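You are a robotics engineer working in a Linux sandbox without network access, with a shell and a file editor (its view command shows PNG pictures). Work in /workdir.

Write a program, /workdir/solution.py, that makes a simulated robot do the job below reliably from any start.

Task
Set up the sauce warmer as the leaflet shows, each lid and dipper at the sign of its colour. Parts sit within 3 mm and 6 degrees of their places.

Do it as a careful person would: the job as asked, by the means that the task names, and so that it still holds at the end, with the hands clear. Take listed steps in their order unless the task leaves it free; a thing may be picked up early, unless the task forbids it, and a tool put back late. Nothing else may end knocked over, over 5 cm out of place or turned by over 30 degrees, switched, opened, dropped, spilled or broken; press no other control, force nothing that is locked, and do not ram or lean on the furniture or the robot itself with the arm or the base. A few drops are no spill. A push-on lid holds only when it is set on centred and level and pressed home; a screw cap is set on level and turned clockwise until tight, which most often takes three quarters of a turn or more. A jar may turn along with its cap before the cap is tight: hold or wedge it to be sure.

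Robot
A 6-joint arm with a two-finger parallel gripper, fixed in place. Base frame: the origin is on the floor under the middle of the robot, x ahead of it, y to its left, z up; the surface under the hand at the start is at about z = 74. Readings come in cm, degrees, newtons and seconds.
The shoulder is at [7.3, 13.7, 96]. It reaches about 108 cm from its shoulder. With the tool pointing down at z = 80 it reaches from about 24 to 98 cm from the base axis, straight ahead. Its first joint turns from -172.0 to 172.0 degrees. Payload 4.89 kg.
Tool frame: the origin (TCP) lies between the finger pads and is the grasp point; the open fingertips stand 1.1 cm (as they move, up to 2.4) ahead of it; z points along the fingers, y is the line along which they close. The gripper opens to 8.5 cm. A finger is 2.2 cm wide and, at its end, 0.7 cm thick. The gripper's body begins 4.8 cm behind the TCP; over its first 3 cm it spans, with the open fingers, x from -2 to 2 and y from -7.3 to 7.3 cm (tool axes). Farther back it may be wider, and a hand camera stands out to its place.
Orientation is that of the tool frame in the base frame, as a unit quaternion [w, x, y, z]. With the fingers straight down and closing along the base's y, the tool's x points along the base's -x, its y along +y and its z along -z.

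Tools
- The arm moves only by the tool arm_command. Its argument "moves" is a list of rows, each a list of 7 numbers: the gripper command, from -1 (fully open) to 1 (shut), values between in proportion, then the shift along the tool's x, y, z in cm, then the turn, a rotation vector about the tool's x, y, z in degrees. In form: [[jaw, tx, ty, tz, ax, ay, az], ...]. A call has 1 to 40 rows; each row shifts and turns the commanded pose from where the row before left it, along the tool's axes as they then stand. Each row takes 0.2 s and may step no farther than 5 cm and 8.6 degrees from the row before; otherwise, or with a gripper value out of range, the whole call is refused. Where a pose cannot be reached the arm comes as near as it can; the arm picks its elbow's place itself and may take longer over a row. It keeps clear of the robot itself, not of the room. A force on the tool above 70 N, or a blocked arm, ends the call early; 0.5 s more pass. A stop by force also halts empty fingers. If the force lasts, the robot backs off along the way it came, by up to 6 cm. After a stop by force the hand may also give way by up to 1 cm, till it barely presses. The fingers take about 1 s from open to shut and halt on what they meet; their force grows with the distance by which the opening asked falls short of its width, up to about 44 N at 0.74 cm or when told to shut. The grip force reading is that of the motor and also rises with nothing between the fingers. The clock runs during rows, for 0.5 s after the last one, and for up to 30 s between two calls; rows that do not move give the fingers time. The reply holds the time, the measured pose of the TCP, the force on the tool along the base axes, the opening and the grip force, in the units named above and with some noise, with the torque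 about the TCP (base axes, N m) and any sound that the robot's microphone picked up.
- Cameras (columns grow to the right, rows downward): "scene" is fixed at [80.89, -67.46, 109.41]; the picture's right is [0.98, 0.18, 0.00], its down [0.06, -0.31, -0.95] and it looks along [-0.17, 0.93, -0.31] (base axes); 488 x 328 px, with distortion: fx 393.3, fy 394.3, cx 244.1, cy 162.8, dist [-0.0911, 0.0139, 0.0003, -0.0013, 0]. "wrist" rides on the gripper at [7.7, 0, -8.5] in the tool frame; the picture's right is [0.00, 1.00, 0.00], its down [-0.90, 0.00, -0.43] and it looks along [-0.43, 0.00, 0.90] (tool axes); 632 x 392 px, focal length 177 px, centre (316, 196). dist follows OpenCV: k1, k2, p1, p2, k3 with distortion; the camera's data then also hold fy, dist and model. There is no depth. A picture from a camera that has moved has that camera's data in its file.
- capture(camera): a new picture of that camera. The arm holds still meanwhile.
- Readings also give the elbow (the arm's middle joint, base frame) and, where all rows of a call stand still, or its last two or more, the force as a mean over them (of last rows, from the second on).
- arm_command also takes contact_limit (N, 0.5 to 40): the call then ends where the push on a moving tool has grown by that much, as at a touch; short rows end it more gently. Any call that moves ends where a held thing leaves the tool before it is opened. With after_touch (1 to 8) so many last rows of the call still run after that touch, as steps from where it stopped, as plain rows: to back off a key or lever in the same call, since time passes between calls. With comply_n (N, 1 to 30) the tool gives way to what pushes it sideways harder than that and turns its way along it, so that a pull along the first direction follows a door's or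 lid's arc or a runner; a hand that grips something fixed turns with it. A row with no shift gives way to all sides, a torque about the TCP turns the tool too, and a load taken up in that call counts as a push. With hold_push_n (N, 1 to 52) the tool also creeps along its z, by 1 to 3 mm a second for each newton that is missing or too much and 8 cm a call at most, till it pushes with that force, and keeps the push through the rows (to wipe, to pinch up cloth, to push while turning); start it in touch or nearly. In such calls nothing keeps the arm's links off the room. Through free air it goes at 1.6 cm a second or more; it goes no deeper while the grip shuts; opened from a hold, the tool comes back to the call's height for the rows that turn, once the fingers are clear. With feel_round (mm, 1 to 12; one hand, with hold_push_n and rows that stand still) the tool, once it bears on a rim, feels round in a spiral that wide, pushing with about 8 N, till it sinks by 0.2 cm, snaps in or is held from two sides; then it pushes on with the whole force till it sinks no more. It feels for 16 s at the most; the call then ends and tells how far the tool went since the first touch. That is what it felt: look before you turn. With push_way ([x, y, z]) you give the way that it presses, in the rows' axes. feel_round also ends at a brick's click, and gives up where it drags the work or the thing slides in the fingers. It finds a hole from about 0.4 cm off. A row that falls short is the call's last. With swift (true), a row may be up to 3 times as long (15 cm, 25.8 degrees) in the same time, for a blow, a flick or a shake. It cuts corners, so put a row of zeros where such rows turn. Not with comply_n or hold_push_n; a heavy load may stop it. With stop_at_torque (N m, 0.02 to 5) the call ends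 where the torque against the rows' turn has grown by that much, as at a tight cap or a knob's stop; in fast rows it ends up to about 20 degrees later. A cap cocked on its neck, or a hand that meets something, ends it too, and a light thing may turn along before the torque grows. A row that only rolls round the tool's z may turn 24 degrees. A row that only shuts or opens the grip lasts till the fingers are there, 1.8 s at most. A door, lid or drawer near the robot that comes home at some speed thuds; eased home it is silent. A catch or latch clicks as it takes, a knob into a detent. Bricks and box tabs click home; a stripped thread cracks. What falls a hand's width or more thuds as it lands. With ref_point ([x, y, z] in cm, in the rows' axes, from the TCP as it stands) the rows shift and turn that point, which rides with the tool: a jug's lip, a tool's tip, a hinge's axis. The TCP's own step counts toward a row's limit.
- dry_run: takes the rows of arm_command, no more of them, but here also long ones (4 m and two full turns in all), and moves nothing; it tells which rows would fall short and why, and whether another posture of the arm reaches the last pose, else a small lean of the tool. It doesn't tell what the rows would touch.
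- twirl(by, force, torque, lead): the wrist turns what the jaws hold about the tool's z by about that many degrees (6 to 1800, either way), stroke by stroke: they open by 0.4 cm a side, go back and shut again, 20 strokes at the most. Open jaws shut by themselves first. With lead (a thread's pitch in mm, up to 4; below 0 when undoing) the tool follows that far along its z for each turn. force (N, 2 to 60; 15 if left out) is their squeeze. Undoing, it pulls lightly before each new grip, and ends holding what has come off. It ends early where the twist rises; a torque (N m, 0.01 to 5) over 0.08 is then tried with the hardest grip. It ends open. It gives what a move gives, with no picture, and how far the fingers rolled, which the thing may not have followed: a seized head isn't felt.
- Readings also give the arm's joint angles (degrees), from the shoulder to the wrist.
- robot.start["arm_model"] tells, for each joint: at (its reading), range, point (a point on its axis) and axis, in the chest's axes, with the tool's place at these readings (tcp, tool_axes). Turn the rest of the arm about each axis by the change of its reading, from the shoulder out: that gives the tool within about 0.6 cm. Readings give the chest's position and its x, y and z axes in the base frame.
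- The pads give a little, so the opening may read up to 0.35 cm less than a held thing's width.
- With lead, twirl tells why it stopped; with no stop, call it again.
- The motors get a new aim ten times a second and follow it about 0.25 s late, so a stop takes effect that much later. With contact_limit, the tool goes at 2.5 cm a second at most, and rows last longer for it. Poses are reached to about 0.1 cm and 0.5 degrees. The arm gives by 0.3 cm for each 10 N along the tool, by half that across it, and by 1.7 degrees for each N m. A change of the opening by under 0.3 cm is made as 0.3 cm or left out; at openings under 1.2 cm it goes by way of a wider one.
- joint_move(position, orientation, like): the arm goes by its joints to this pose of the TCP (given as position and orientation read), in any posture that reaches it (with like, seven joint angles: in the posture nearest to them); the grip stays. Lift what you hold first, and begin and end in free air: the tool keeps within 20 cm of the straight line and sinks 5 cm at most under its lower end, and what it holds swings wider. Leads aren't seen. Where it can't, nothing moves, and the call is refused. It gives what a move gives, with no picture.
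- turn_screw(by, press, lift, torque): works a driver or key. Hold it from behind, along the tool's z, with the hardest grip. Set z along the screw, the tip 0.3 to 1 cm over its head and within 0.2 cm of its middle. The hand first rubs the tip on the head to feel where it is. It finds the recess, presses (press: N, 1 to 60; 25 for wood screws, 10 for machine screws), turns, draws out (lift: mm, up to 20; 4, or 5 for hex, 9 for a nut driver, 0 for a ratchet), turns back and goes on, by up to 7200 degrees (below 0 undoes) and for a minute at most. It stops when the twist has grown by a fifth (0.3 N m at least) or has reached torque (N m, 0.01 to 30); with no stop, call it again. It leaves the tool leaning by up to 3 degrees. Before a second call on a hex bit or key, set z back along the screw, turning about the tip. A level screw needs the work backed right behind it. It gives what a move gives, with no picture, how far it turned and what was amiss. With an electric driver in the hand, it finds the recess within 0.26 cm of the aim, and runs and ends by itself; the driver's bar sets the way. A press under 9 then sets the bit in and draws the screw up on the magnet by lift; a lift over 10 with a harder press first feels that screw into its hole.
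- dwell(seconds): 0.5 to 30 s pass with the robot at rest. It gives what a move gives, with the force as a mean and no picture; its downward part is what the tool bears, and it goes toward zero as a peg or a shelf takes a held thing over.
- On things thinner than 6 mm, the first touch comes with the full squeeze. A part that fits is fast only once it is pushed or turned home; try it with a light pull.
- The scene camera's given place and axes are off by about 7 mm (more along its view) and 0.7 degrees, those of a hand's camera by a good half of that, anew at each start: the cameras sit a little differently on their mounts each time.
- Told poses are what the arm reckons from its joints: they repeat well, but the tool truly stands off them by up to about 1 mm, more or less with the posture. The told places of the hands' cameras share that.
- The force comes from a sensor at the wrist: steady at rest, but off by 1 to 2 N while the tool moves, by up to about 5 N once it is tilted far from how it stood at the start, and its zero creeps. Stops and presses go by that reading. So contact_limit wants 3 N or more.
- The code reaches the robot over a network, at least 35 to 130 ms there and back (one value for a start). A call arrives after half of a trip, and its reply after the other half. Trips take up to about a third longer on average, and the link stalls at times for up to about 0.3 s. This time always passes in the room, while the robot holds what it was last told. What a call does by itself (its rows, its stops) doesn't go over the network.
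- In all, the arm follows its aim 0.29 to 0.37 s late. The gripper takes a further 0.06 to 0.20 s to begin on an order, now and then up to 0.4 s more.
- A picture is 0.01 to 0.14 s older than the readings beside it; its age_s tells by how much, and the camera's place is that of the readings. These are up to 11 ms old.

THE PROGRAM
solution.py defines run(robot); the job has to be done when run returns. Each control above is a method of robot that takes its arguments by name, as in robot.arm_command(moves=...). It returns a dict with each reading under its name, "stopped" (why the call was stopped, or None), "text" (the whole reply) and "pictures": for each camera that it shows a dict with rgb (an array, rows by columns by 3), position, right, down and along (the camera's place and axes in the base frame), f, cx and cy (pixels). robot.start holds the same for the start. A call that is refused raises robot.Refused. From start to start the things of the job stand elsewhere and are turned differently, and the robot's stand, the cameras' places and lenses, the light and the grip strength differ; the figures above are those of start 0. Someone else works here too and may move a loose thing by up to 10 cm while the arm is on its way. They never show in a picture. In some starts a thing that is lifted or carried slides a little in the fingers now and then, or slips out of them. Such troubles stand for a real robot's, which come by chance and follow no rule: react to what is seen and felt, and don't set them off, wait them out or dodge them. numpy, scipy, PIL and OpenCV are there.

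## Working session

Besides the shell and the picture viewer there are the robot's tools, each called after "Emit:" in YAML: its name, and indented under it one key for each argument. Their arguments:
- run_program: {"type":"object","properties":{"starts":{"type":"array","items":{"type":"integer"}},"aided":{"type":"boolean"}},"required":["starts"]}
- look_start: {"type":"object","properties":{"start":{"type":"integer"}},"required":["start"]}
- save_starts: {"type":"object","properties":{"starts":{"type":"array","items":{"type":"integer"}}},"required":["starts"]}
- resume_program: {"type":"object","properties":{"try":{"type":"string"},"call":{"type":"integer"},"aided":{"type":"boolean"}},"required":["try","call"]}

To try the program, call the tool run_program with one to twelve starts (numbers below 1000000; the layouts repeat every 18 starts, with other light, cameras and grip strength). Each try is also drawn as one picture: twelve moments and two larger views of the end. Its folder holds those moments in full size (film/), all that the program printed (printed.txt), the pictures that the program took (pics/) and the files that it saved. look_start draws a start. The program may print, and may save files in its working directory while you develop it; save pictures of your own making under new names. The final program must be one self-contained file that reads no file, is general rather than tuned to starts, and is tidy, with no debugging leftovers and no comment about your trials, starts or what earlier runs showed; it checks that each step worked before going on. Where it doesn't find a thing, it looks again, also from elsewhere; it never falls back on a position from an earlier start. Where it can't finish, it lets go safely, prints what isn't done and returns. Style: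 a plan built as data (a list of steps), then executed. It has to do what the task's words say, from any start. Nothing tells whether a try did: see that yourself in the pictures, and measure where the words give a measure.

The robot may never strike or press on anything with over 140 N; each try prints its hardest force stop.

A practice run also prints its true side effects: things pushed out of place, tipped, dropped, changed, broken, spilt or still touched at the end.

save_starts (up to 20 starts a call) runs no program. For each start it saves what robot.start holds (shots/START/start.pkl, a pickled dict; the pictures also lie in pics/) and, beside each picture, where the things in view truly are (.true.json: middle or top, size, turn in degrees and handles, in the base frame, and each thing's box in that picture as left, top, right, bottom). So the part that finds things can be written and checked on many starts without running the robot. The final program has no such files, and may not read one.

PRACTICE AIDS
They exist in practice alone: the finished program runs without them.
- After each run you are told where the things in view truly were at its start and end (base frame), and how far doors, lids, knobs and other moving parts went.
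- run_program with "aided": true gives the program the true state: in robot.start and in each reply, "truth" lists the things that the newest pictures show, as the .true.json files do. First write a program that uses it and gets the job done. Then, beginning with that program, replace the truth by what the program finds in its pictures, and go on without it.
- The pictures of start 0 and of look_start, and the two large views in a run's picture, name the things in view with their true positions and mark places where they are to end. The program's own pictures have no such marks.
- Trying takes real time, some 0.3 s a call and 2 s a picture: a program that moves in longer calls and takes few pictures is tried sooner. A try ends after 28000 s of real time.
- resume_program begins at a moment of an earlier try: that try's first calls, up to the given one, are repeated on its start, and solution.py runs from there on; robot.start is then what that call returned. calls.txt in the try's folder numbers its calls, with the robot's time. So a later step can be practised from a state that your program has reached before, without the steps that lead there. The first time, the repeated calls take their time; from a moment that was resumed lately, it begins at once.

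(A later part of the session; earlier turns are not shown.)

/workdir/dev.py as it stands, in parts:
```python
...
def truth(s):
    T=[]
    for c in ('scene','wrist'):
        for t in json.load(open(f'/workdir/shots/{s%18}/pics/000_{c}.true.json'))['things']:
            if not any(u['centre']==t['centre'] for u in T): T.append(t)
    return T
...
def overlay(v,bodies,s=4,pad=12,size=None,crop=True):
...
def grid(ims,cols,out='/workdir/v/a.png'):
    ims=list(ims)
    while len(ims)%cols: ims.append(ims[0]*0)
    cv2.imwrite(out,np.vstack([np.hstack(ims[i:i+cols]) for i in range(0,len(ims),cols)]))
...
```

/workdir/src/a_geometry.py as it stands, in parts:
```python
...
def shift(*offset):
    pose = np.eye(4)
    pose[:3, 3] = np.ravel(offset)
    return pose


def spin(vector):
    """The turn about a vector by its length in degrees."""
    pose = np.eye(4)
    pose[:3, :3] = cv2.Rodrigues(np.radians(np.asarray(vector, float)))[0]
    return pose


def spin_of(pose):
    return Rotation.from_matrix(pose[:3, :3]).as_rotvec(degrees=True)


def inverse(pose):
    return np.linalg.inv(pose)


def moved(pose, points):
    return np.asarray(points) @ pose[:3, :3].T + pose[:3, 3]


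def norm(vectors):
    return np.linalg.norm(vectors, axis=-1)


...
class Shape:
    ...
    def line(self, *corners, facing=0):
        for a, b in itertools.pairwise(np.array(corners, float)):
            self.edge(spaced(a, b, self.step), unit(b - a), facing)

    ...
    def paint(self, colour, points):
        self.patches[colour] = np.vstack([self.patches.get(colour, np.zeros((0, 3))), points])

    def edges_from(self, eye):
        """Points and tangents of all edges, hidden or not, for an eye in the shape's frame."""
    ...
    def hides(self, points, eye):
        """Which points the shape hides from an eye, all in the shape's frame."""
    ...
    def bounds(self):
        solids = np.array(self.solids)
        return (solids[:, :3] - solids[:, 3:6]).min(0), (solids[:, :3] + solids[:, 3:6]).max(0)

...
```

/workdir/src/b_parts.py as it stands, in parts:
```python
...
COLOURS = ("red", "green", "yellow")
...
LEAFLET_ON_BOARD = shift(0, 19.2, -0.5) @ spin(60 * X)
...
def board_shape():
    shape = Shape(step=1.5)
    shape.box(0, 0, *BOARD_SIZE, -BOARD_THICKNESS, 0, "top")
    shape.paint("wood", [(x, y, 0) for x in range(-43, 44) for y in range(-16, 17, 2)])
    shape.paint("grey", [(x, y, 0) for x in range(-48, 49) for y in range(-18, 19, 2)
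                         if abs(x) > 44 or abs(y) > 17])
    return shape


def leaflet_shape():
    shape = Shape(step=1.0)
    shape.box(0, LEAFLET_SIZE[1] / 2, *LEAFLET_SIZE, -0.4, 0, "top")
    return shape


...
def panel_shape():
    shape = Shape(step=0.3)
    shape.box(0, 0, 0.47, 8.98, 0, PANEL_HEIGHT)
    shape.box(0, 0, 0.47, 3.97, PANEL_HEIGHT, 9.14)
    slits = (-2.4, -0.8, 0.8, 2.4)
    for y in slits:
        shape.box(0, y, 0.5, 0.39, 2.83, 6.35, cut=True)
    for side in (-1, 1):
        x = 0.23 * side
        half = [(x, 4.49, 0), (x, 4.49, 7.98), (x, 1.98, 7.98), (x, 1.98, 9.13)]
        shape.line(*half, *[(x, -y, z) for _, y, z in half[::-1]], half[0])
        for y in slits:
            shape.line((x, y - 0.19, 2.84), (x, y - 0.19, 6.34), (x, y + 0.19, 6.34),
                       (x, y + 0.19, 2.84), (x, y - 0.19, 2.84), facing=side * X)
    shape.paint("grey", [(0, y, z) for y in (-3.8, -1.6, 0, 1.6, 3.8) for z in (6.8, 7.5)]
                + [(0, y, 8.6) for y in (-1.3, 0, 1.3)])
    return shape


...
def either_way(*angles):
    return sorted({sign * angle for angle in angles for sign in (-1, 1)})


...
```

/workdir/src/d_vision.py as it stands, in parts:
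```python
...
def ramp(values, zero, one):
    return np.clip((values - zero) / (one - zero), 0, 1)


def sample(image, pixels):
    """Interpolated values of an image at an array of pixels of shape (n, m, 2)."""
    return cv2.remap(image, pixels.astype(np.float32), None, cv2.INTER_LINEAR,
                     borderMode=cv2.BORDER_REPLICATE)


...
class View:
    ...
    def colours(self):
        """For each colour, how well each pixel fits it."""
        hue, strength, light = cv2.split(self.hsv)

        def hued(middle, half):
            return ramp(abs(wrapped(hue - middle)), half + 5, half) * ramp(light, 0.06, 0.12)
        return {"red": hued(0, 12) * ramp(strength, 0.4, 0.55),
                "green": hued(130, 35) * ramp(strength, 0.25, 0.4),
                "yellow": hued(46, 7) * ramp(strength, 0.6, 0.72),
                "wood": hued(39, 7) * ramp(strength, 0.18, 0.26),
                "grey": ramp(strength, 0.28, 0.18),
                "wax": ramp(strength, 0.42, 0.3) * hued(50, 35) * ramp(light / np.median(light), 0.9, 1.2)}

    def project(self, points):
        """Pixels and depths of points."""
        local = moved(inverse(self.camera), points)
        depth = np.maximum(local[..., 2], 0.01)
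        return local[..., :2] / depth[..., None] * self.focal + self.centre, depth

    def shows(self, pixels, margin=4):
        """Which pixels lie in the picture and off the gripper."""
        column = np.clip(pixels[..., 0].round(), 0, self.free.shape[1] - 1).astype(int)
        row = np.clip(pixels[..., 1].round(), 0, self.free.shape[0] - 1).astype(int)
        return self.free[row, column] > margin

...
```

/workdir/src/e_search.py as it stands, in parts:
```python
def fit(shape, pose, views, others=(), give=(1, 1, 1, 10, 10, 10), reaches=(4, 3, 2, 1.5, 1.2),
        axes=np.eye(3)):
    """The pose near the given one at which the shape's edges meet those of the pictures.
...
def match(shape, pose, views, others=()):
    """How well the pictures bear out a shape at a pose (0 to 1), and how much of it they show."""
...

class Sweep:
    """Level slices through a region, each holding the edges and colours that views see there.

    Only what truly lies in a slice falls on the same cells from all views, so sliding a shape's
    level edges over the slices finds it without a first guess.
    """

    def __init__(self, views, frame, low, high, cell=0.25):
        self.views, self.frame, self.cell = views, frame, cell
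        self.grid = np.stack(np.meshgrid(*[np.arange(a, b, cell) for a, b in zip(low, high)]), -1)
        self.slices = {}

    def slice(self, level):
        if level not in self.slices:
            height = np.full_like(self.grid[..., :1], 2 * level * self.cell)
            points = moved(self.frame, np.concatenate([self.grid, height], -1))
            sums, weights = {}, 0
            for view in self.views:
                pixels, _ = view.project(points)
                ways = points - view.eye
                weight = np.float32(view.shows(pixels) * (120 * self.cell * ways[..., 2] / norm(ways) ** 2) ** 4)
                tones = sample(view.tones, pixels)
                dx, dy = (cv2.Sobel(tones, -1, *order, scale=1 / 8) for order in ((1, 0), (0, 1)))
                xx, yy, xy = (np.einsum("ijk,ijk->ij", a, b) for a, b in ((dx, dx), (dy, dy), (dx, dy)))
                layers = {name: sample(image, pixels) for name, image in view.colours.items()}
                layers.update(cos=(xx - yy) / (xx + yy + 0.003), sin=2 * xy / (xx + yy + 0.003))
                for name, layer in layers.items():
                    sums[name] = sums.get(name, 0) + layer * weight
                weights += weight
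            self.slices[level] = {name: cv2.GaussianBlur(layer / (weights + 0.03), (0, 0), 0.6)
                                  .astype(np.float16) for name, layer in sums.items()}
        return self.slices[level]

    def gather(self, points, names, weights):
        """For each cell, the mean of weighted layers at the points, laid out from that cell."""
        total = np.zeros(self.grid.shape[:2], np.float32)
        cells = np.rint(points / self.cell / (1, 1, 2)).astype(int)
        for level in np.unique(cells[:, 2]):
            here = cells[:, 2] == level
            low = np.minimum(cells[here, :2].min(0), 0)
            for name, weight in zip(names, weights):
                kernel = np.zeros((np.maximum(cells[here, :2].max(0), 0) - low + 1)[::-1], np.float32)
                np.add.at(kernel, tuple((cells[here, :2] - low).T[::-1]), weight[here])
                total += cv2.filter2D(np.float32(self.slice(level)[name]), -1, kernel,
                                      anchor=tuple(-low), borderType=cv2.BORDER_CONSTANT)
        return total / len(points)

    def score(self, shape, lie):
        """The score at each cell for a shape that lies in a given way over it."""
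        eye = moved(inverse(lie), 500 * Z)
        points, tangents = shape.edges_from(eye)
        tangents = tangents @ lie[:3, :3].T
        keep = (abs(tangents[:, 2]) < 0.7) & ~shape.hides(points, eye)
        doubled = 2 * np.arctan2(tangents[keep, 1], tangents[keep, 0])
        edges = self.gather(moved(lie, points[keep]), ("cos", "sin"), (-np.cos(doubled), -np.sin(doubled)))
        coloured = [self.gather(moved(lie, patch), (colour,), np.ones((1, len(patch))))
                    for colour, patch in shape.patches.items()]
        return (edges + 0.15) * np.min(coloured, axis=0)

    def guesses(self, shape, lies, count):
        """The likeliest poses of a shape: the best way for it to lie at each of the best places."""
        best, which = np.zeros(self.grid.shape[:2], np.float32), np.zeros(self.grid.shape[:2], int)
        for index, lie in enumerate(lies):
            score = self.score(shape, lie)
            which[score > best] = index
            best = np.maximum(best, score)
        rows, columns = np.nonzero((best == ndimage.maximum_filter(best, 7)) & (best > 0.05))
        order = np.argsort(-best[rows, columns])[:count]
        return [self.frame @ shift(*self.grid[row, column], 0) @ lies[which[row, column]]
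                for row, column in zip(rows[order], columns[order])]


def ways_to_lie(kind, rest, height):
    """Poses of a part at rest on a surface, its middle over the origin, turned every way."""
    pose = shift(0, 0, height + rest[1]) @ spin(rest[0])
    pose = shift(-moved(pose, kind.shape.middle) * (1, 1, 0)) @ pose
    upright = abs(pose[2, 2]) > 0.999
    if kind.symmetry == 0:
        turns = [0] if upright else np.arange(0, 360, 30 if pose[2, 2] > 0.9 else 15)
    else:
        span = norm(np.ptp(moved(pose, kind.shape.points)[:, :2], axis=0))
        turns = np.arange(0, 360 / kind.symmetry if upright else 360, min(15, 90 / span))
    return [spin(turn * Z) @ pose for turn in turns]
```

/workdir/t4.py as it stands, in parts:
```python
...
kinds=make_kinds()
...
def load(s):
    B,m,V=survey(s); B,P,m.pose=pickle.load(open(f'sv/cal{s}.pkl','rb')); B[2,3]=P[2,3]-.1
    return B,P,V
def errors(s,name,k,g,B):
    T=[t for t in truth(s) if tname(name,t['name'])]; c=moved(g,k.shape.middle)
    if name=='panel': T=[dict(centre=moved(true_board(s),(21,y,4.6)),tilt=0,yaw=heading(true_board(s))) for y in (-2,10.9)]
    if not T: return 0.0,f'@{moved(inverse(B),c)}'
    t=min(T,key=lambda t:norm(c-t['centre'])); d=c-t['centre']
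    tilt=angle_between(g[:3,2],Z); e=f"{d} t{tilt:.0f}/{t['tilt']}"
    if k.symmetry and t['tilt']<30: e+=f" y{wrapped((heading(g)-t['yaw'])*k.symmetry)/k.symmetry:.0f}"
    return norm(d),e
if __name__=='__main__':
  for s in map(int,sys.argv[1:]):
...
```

```bash
cd /workdir; python3 - <<'E'
s=open('src/d_vision.py').read()
a=s.index('        return {"red": hued'); b=s.index('    def project')
s=s[:a]+'''        grey = ramp(strength, 0.27, 0.17)
        return {"red": hued(3, 13) * ramp(strength, 0.42, 0.55),
                "green": hued(118, 30) * ramp(strength, 0.22, 0.35),
                "yellow": hued(45, 7) * ramp(strength, 0.52, 0.64),
                "wood": hued(39, 7) * ramp(strength, 0.18, 0.26),
                "grey": grey, "wax": grey * ramp(light / np.median(light), 0.9, 1.25)}

'''+s[b:]
open('src/d_vision.py','w').write(s)
s=open('src/e_search.py').read()
a=s.index('class Sweep'); b=s.index('def ways_to_lie')
s=s[:a]+'''class Sweep:
    """Level slices through a region, each holding the edges and colours that views see there.

    Only what truly lies in a slice falls on the same cells from all views, so sliding a shape's
    level edges over the slices finds it without a first guess.
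    """

    def __init__(self, views, frame, low, high, cell=0.25):
        self.views, self.frame, self.cell = views, frame, cell
        x, y = np.meshgrid(*[np.arange(a, b, cell) for a, b in zip(low, high)])
        self.grid, self.slices = np.dstack([x, y, 0 * x]), {}

    def slice(self, level):
        if level not in self.slices:
            points = np.float32(moved(self.frame, self.grid + 2 * level * self.cell * Z))
            sums, weights = {}, 0.03
            for view in self.views:
                pixels, _ = view.project(points)
                ways = points - view.eye
                nearness = 120 * self.cell * ways[..., 2] / (ways ** 2).sum(-1)
                weight = np.float32(view.shows(pixels) * np.square(nearness ** 2))
                tones = sample(view.tones, pixels)
                dx, dy = (cv2.Sobel(tones, -1, *order, scale=1 / 8) for order in ((1, 0), (0, 1)))
                xx, yy, xy = (np.einsum("ijk,ijk->ij", a, b) for a, b in ((dx, dx), (dy, dy), (dx, dy)))
                layers = {name: sample(image, pixels) for name, image in view.colours.items()}
                layers.update(cos=(xx - yy) / (xx + yy + 0.003), sin=2 * xy / (xx + yy + 0.003))
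                for name, layer in layers.items():
                    sums[name] = sums.get(name, 0) + layer * weight
                weights += weight
            self.slices[level] = {name: cv2.GaussianBlur(layer / weights, (0, 0), 0.6)
                                  for name, layer in sums.items()}
        return self.slices[level]

    def gather(self, name, points, weights, window):
        """For each cell of a window, the weighted mean of a layer at points laid out from it."""
        (top, bottom), (left, right) = window
        total = np.zeros((bottom - top, right - left), np.float32)
        for (x, y, level), weight in zip(np.rint(points / self.cell / (1, 1, 2)).astype(int), weights):
            row, column = max(top + y, 0), max(left + x, 0)
            part = self.slice(level)[name][row:max(bottom + y, 0), column:max(right + x, 0)]
            total[row - top - y:, column - left - x:][:len(part), :part.shape[1]] += float(weight) * part
        return total / len(points)

    def score(self, shape, lie, allowed):
        """The score at each allowed cell for a shape that lies in a given way over it."""
        whole = [(0, size) for size in allowed.shape]
        score = allowed * np.min([self.gather(colour, moved(lie, patch), np.ones(len(patch)), whole)
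                                  for colour, patch in shape.patches.items()], axis=0)
        score *= score > 0.2
        if score.any():
            window = [(cells.min(), cells.max() + 1) for cells in np.nonzero(score)]
            eye = moved(inverse(lie), 500 * Z)
            points, tangents = shape.edges_from(eye)
            tangents = tangents @ lie[:3, :3].T
            keep = np.flatnonzero((abs(tangents[:, 2]) < 0.7) & ~shape.hides(points, eye))
            keep = keep[::len(keep) // 200 + 1]
            points, doubled = moved(lie, points[keep]), 2 * np.arctan2(tangents[keep, 1], tangents[keep, 0])
            score[tuple(slice(*span) for span in window)] *= (
                0.15 - self.gather("cos", points, np.cos(doubled), window)
                - self.gather("sin", points, np.sin(doubled), window))
        return score

    def guesses(self, shape, lies, count, taken=()):
        """The likeliest poses of a shape whose middle is not over a (shape, pose) body in taken."""
        allowed = np.ones(self.grid.shape[:2], bool)
        for body, pose in taken:
            local = moved(inverse(pose) @ self.frame, self.grid)
            if abs(pose[2, 2]) > 0.7:
                allowed &= ((local < body.bounds[0]) | (local > body.bounds[1]))[..., :2].any(-1)
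        best, which = np.zeros(allowed.shape, np.float32), np.zeros(allowed.shape, int)
        for index, lie in enumerate(lies):
            score = self.score(shape, lie, allowed)
            which[score > best] = index
            best = np.maximum(best, score)
        rows, columns = np.nonzero((best == ndimage.maximum_filter(best, 7)) & (best > 0.04))
        order = np.argsort(-best[rows, columns])[:count]
        return [self.frame @ shift(self.grid[row, column]) @ lies[which[row, column]]
                for row, column in zip(rows[order], columns[order])]


'''+s[b:]
open('src/e_search.py','w').write(s)
s=open('src/b_parts.py').read()
s=s.replace('''    shape.paint("grey", [(0, y, z) for y in (-3.8, -1.6, 0, 1.6, 3.8) for z in (6.8, 7.5)]
                + [(0, y, 8.6) for y in (-1.3, 0, 1.3)])''','''    shape.paint("grey", [(0, y, 8.0) for y in either_way(2.6, 3.3, 4)] + [(0, y, 9.1) for y in (-1.3, 0, 1.3)])''')
s=s.replace('''[(x, y, 0) for x in range(-43, 44) for y in range(-16, 17, 2)]''','''[(x, y, 0) for x in range(-43, 44, 2) for y in range(-16, 17, 4)]''')
s=s.replace('''[(x, y, 0) for x in range(-48, 49) for y in range(-18, 19, 2)
                         if abs(x) > 44 or abs(y) > 17])''','''[(x, y, 0) for x in range(-48, 49, 2) for y in range(-18, 19, 4)
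                         if abs(x) > 44 or abs(y) > 17])''')
open('src/b_parts.py','w').write(s)
s=open('t4.py').read()
a=s.index("if __name__")
s=s[:a]+'''ORDER=['plate','pot','candle']+[f'{c} {w}' for w in ('lid','sign','dipper') for c in COLOURS]+['panel']
if __name__=='__main__':
  for s in map(int,sys.argv[1:]):
    B,P,V=load(s); S=V['survey']; t00=time.time(); found=[]
    sw=Sweep(S,B,(-56,-25),(56,38)); others=[(kinds['base'].shape,P)]; line=''
    for name in ORDER:
        k=kinds[name]
        n={'candle':3,'pot':3,'panel':2}.get(name,1); t=time.time()
        lies=[l for r in k.rests for h in ((0,-1) if name in('candle','pot') or 'lid' in name or r[0].any() else (0,)) for l in ways_to_lie(k,r,h)]
        gs=sw.guesses(k.shape,lies,n+(10 if name=='panel' else 4),others); t1=time.time()
        fs=[fit(k.shape,g,S,others) for g in gs]; ms=[match(k.shape,g,S,others)[0] for g in fs]
        o=np.argsort(ms)[::-1]; line+=f' |{name} '; ch=[]; fl=0
        for i in o:
            e=errors(s,name,k,fs[i],B)
            if any(norm(moved(fs[i],k.shape.middle)-moved(fs[j],k.shape.middle))<3 for j in ch): continue
            if len(ch)<n:
                ch.append(i); others.append((k.shape,fs[i])); found.append((name,fs[i])); line+=f'{ms[i]*100:.0f}#{i}'+(f'<<{e[1]}>>' if e[0]>.45 else '')+' '
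            elif not fl: fl=1; line+=f'({ms[i]*100:.0f})'
    print(s,f'{time.time()-t00:.0f}s',line,flush=True); pickle.dump(found,open(f'sv/found{s}.pkl','wb'))
'''
open('t4.py','w').write(s)
E
(python3 t4.py 0 1 2 3 > v/o1 2>&1 &  python3 t4.py 17 9 7 14 > v/o2 2>&1; wait); cat v/o1 v/o2
```

```text
0 22s  |plate 98#0 (63) |pot 90#0 85#1 83#2 (20) |candle 90#2 88#1 85#0 (36) |red lid 65#0 (0) |green lid 60#0 (1) |yellow lid 70#0 (8) |red sign 70#0 (0) |green sign 64#0  |yellow sign 77#0 (0) |red dipper 71#0 (42) |green dipper 67#0 (33) |yellow dipper 42#2<<[-32.24 -22.22   0.76] t94/88>> (29) |panel 55#5<<[-31.95  10.26  -0.1 ] t2/0 y90>> 54#10<<[-35.92  14.16   0.18] t2/0 y90>> (53)
1 22s  |plate 97#0 (63) |pot 91#0 86#1 67#2 (16) |candle 91#0 91#2 88#1 (31) |red lid 76#0 (0) |green lid 79#0 (0) |yellow lid 77#0 (2) |red sign 78#0 (0) |green sign 70#0  |yellow sign 74#0 (0) |red dipper 66#0 (38) |green dipper 54#0 (25) |yellow dipper 36#2 (35) |panel 65#1<<[-15.08  21.13  -0.05] t4/0 y90>> 62#3<<[-15.17 -14.71  -0.05] t3/0 y90>> (62)
2 21s  |plate 96#0 (60) |pot 86#0 82#2 43#1<<[ 0.79  0.02 -0.42] t13/0>> (18) |candle 89#1 89#0 85#2 (36) |red lid 76#0 (0) |green lid 67#0 (1) |yellow lid 66#0 (1) |red sign 70#0 (0) |green sign 61#0 (1) |yellow sign 74#0 (0) |red dipper 60#0 (40) |green dipper 61#0 (20) |yellow dipper 60#0 (35) |panel 61#3<<[-14.43  -6.84  -0.47] t1/0 y-90>> 53#0<<[-49.2   27.94   0.13] t1/0 y90>> (50)
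3 21s  |plate 95#0 (60) |pot 80#2 78#1 68#0 (24) |candle 89#0 84#1 79#2 (33) |red lid 76#0 (0) |green lid 55#0 (0) |yellow lid 75#0 (1) |red sign 71#0 (0) |green sign 63#0 (0) |yellow sign 74#0 (0) |red dipper 62#0 (40) |green dipper 52#0 (35) |yellow dipper 38#1<<[-28.13 -31.02   1.86] t104/88>> (30) |panel 60#0<<[-48.73  22.85  -0.18] t7/0 y90>> 59#2<<[-15.67  -5.78   0.16] t2/0 y90>> (57)
17 22s  |plate 90#0 (56) |pot 75#2 73#0 39#1<<[ 0.58 -0.33 -0.33] t13/0>> (25) |candle 84#1 83#0 80#2 (29) |red lid 71#0 (0) |green lid 58#0 (5) |yellow lid 60#0 (8) |red sign 69#0 (0) |green sign 59#0  |yellow sign 68#0 (0) |red dipper 56#0 (44) |green dipper 52#0 (29) |yellow dipper 35#1<<[-31.53 -26.85   2.09] t86/100>> (30) |panel 59#7<<[-47.77  22.11   0.12] t6/0 y-88>> 54#2<<[-12.69  -8.98   0.61] t2/0 y-89>> (54)
9 21s  |plate 93#0 (58) |pot 80#0 75#2 43#1<<[ 0.17 -0.72 -0.25] t13/0>> (23) |candle 87#0 87#1 83#2 (35) |red lid 73#0 (1) |green lid 60#0 (1) |yellow lid 67#0 (6) |red sign 69#0 (0) |green sign 59#0 (0) |yellow sign 73#0 (0) |red dipper 51#0 (36) |green dipper 62#0 (20) |yellow dipper 38#2<<[-35.4  -24.21   2.09] t102/90>> (30) |panel 55#6<<[-46.63  25.16   0.29] t1/0 y89>> 53#1<<[-15.25  -6.38   0.37] t1/0 y89>> (52)
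7 21s  |plate 83#0 (51) |pot 60#2 59#1 50#0 (22) |candle 92#2 88#1 86#0 (28) |red lid 69#0 (1) |green lid 45#0 (0) |yellow lid 63#0 (1) |red sign 63#0<<[-0.26  0.27 -0.66] t2/0 y1>> (0) |green sign 51#0  |yellow sign 61#0 (0) |red dipper 53#0 (38) |green dipper 45#0 (0) |yellow dipper 46#0 (32) |panel 70#0<<[ -6.44 -15.35  -0.28] t1/0 y90>> 69#5<<[-12.11  -9.43  -0.21] t1/0 y90>> (67)
14 20s  |plate 93#0 (58) |pot 81#1 76#2 68#0 (27) |candle 87#1 86#0 80#2 (36) |red lid 80#0 (0) |green lid 64#0 (0) |yellow lid 74#0 (1) |red sign 68#0 (0) |green sign 59#0 (0) |yellow sign 75#0 (1) |red dipper 59#0 (42) |green dipper 53#0 (23) |yellow dipper 59#0 (31) |panel 63#8<<[-60.32  36.35  -0.65] t9/0 y-89>> 61#11 (56)
```

```bash
cd /workdir; cat > t5.py <<'E'
from t4 import *
ims=[]
for s in (0,1,3,9,17):
    B,P,V=load(s); k=kinds['yellow dipper']; S=V['survey']
    t=[t for t in truth(s) if t['name']=='yellow dipper'][0]; best=[]
    for roll in range(0,360,45):
        for az in range(0,360,10):
            p=shift(t['centre'])@spin(az*Z)@spin(t['tilt']*X)@spin(roll*Z)@shift(-k.shape.middle)
            best.append((match(k.shape,p,S[3:6])[0],roll,az,p))
    best.sort(key=lambda b:-b[0]); fs=[fit(k.shape,b[3],S) for b in best[:8]]; ms=[match(k.shape,p,S)[0] for p in fs]; p=fs[np.argmax(ms)]
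    L=inverse(B)@p; print(s,t,np.array(ms),'\n',L[:3], moved(L,k.shape.middle))
    for i in (3,4,5): ims.append(overlay(S[i],[(k.shape,p)],size=(390,300)))
    ims.append(overlay(V['cal'][2],[(k.shape,p)],size=(390,300)))
grid(ims,4)
E
python3 t5.py
```

```text
0 {'name': 'yellow dipper', 'centre': [92.0, 22.6, 75.9], 'size': [3.6, 3.9, 14.0], 'yaw': -57.0, 'tilt': 88, 'foot_top_z': [73.7, 78.0], 'box': [326, 181, 378, 198]} [0.64 0.64 0.65 0.05 0.47 0.63 0.04 0.34] 
 [[ 0.98  0.01  0.21 29.29]
 [-0.21  0.03  0.98 20.43]
 [ 0.01 -1.    0.03  0.95]] [30.77 27.23  1.04]
1 {'name': 'yellow dipper', 'centre': [64.1, -53.0, 75.9], 'size': [3.6, 3.9, 14.0], 'yaw': -90.0, 'tilt': 88, 'foot_top_z': [73.7, 78.0], 'box': [310, 195, 350, 209]} [0.36 0.36 0.36 0.11 0.   0.   0.16 0.05] 
 [[ 0.99 -0.11  0.02 29.51]
 [-0.01  0.04  1.   18.09]
 [-0.11 -0.99  0.04  0.86]] [29.6  25.05  1.03]
3 {'name': 'yellow dipper', 'centre': [92.9, 29.3, 75.9], 'size': [3.6, 3.9, 14.0], 'yaw': -47.0, 'tilt': 88, 'foot_top_z': [73.7, 78.0], 'box': [238, 145, 256, 158]} [0.22 0.19 0.22 0.22 0.   0.22 0.07 0.  ] 
 [[ 0.99 -0.1   0.05 21.21]
 [-0.04  0.06  1.   20.47]
 [-0.1  -0.99  0.05  0.83]] [21.54 27.41  1.07]
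9 {'name': 'yellow dipper', 'centre': [100.7, 20.9, 75.7], 'size': [3.6, 3.9, 14.0], 'yaw': -42.0, 'tilt': 90, 'foot_top_z': [73.2, 78.3], 'box': [290, 212, 336, 226]} [0.62 0.62 0.33 0.3  0.39 0.35 0.   0.13] 
 [[ 0.6  -0.8  -0.06 31.45]
 [ 0.04 -0.04  1.   20.75]
 [-0.8  -0.6   0.01  0.87]] [30.96 27.69  0.86]
17 {'name': 'yellow dipper', 'centre': [93.6, 28.9, 75.1], 'size': [3.6, 3.9, 14.0], 'yaw': 125.0, 'tilt': 100, 'foot_top_z': [71.3, 78.9], 'box': [251, 116, 278, 129]} [0.41 0.51 0.52 0.51 0.2  0.18 0.12 0.  ] 
 [[-0.86  0.5   0.06 27.23]
 [ 0.14  0.12  0.98 20.78]
 [ 0.49  0.86 -0.18  1.29]] [27.73 27.64  0.16]
```

View /workdir/v/a.png

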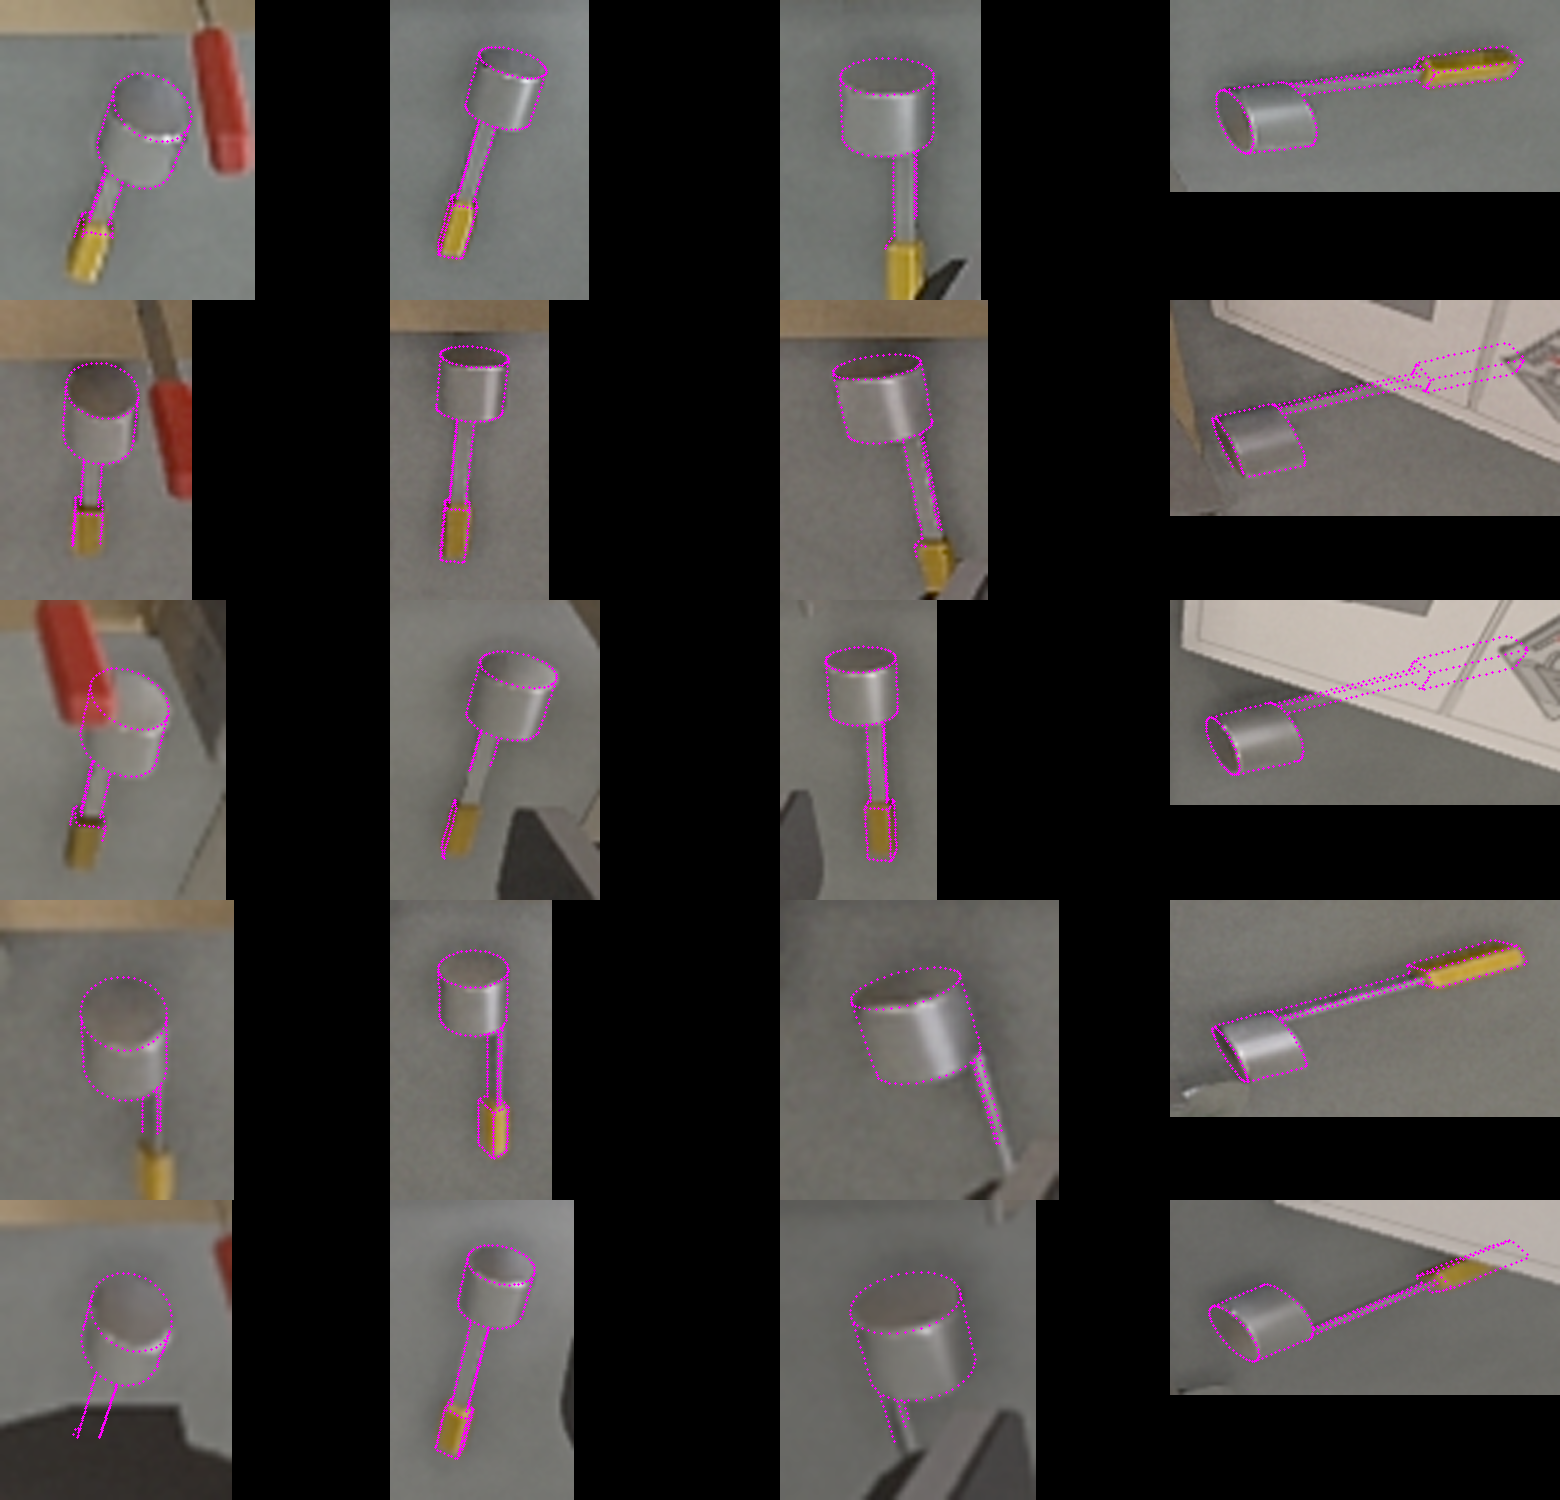

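```bash
cd /workdir; cat > t5.py <<'E'
from t4 import *
lf=leaflet_shape()
for s in range(18):
    B,P,V=load(s); S=V['survey']+V['high']+V['cal']
    p=fit(lf,B@LEAFLET_ON_BOARD,S,give=(2,2,2,3,3,3),reaches=(8,6,4,3,2,1.5)); L=inverse(B)@p
    print(s,L[:3,3],spin_of(L),round(match(lf,p,S)[0],2))
    if s==4:
        ims=[overlay(v,[(lf,p)],s=1.25,crop=False) for v in (S[8],S[4],S[5],S[7])]
        grid(ims,2,'v/b.png')
        v=V['high'][0]; x,y=np.meshgrid(np.arange(-100,100,.2),np.arange(70,-50,-.2)); px=v.project(moved(B,np.dstack([x,y,0*x-1])))[0]
        im=sample(v.rgb,px)[:,:,::-1].copy()
        for a in range(0,1000,50): cv2.line(im,(a,0),(a,600),(0,0,255),1) if a%100==0 else 0; cv2.putText(im,str(int(a*.2-100)),(a,12),0,.4,(0,255,255))
        for a in range(0,600,50): cv2.line(im,(0,a),(1000,a),(0,0,255),1); cv2.putText(im,str(int(70-a*.2)),(0,a),0,.4,(0,255,255))
        b=cv2.imread('v/b.png'); o=np.zeros((600,b.shape[1],3),np.uint8); o[:,:1000]=im; cv2.imwrite('v/a.png',np.vstack([b,o]))
E
python3 t5.py
```

```text
0 [ 0.09 20.73 -0.61] [61.49  1.23  0.82] 0.47
1 [-0.7  19.25 -0.64] [56.64  0.49 -0.66] 0.6
2 [ 0.46 16.89  0.22] [58.35  1.05 -0.15] 0.43
3 [-2.52 21.41 -0.64] [60.2  -4.07 -6.24] 0.84
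4 [ 0.59 16.95  0.11] [49.72 -0.08 -0.02] 0.5
5 [ 2.37 21.32 -0.56] [65.98  1.59  4.54] 0.65
6 [ 0.23 17.1  -0.33] [49.27  5.49 -0.5 ] 0.39
7 [ 0.22 16.97  0.11] [52.61  0.24 -0.02] 0.39
8 [ 1.12 18.8   0.16] [52.14 -3.39  8.19] 0.14
9 [-0.26 16.94  0.06] [50.26 -0.64  0.  ] 0.44
10 [ 0.57 20.54 -1.21] [64.24  1.87  6.07] 0.27
11 [-0.31 19.95 -2.  ] [68.34 -0.99  1.95] 0.17
12 [ 0.64 21.78 -0.64] [69.48  1.37 -0.04] 0.61
13 [ 0.66 16.93  0.14] [51.8  -1.16 -0.05] 0.45
14 [ 1.4  16.96  2.03] [50.16 -1.4   3.68] 0.35
15 [-0.7  21.85 -0.61] [59.88  0.91  2.41] 0.8
16 [-1.04 16.99  0.09] [53.32  0.08  0.07] 0.43
17 [-0.82 17.28  0.04] [50.76 -0.46 -0.67] 0.52
```

View /workdir/v/a.png

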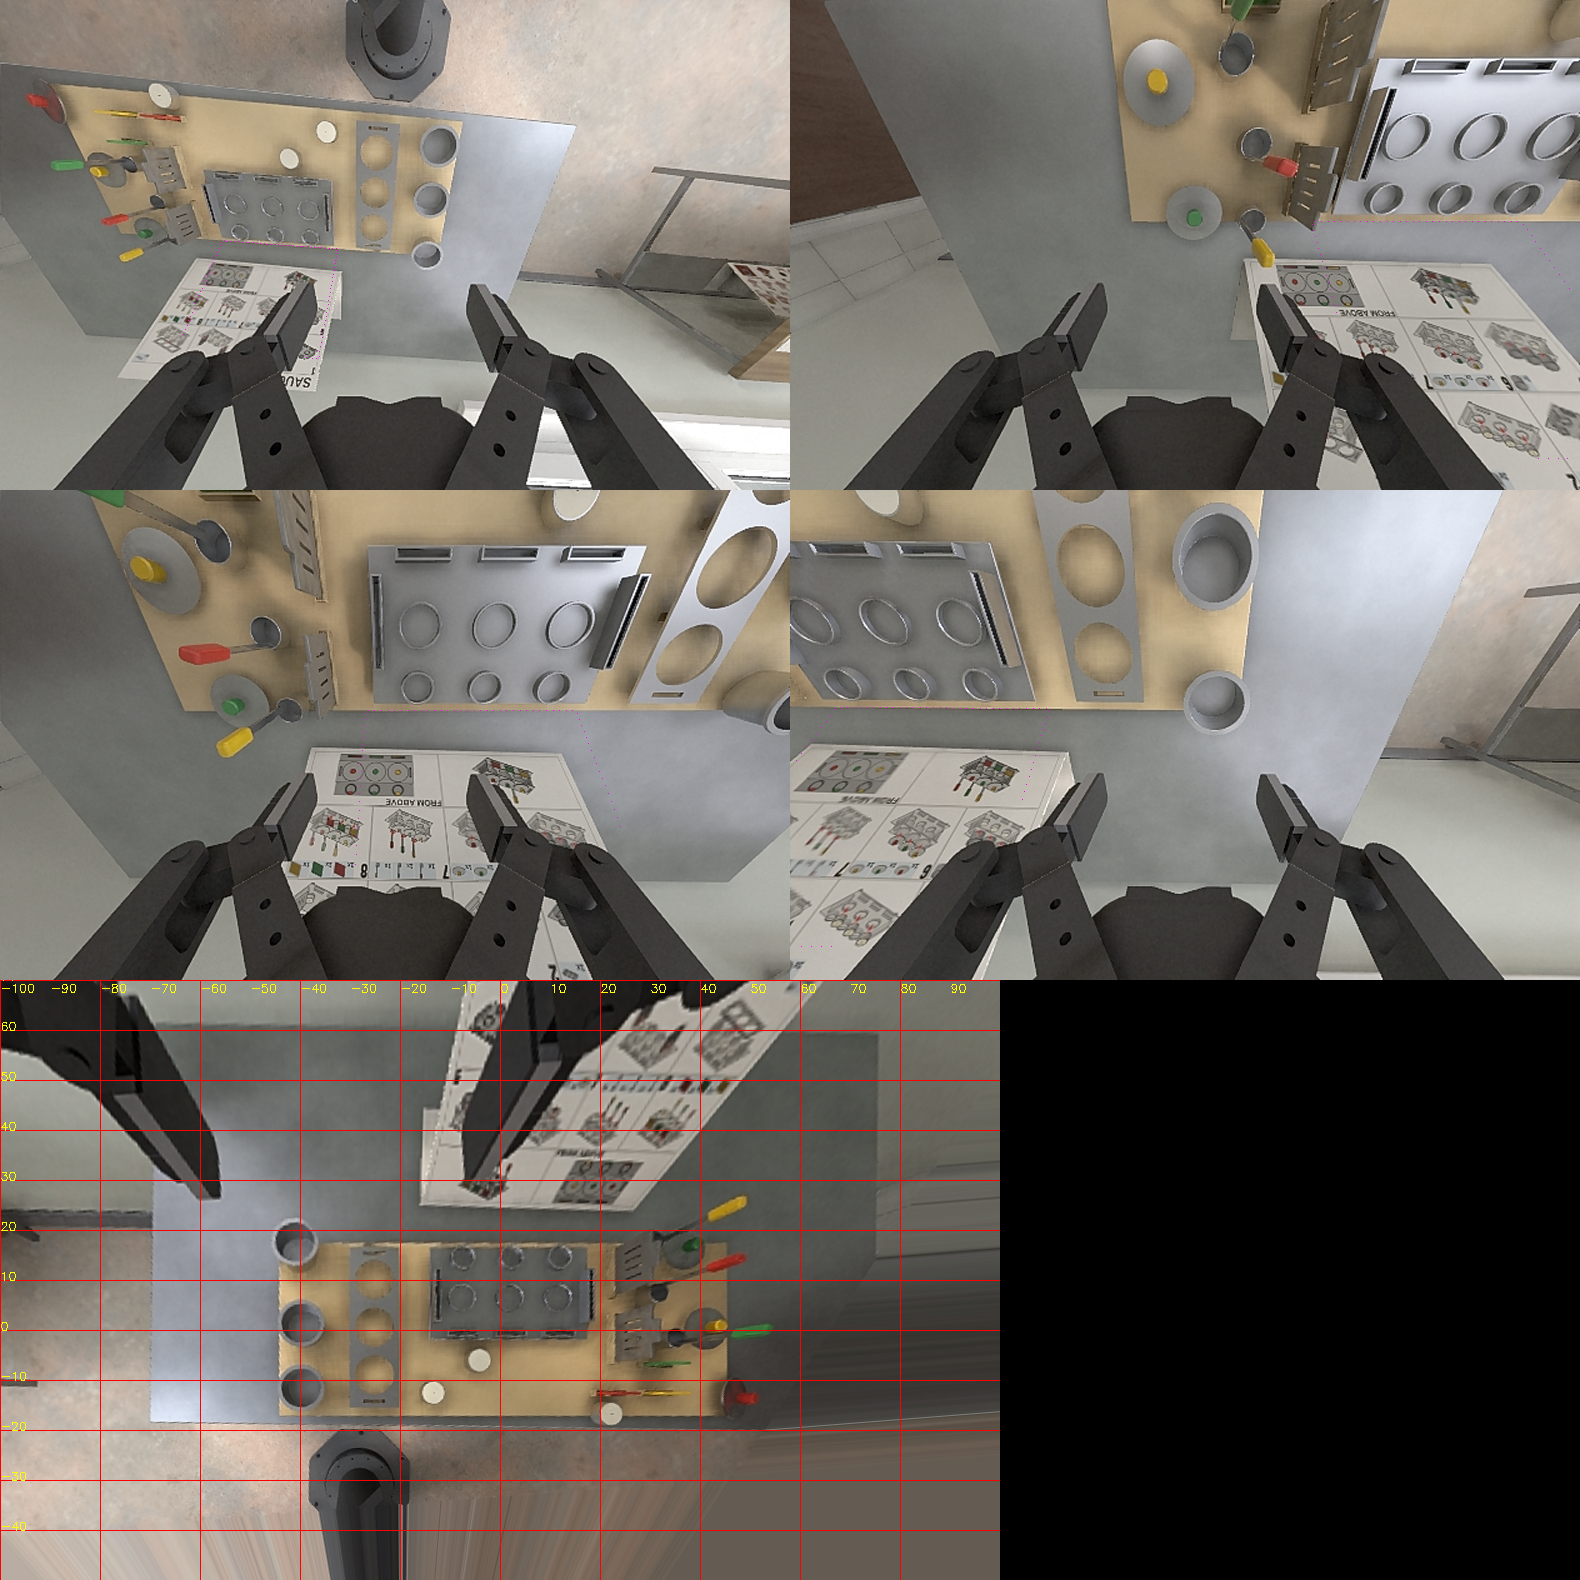

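```bash
cd /workdir; cat > t5.py <<'E'
from t4 import *
ims=[]
for s in range(18):
    B,P,V=load(s); S=V['survey']
    x,y=np.meshgrid(np.arange(-30,34,.125),np.arange(50,14,-.125)); pts=moved(B,np.dstack([x,y,0*x-.7])); acc=0; W=1e-9
    for v in (S[5],S[6]):
        px=v.project(pts)[0]; w=v.shows(px,1)/norm((pts-v.eye)[...,:2])**8; acc=acc+sample(v.rgb,px)*w[...,None]; W=W+w+1e-30
    im=np.uint8(np.clip(acc/(W-1e-9+1e-30)[...,None]*1.2,0,255))[:,:,::-1].copy()
    for a in range(0,512,80): cv2.line(im,(a,275),(a,288),(0,0,255),1); cv2.putText(im,str(int(a*.125-30)),(a,283),0,.4,(0,255,255))
    for a in range(0,288,40): cv2.line(im,(0,a),(512,a),(0,0,255),1) if a in(200,240) else 0; cv2.putText(im,str(int(50-a*.125)),(0,a),0,.4,(0,255,255))
    cv2.putText(im,str(s),(480,20),0,.7,(0,255,255),2); ims.append(im)
grid(ims,3)
E
python3 t5.py
```

```text
(no output)
```

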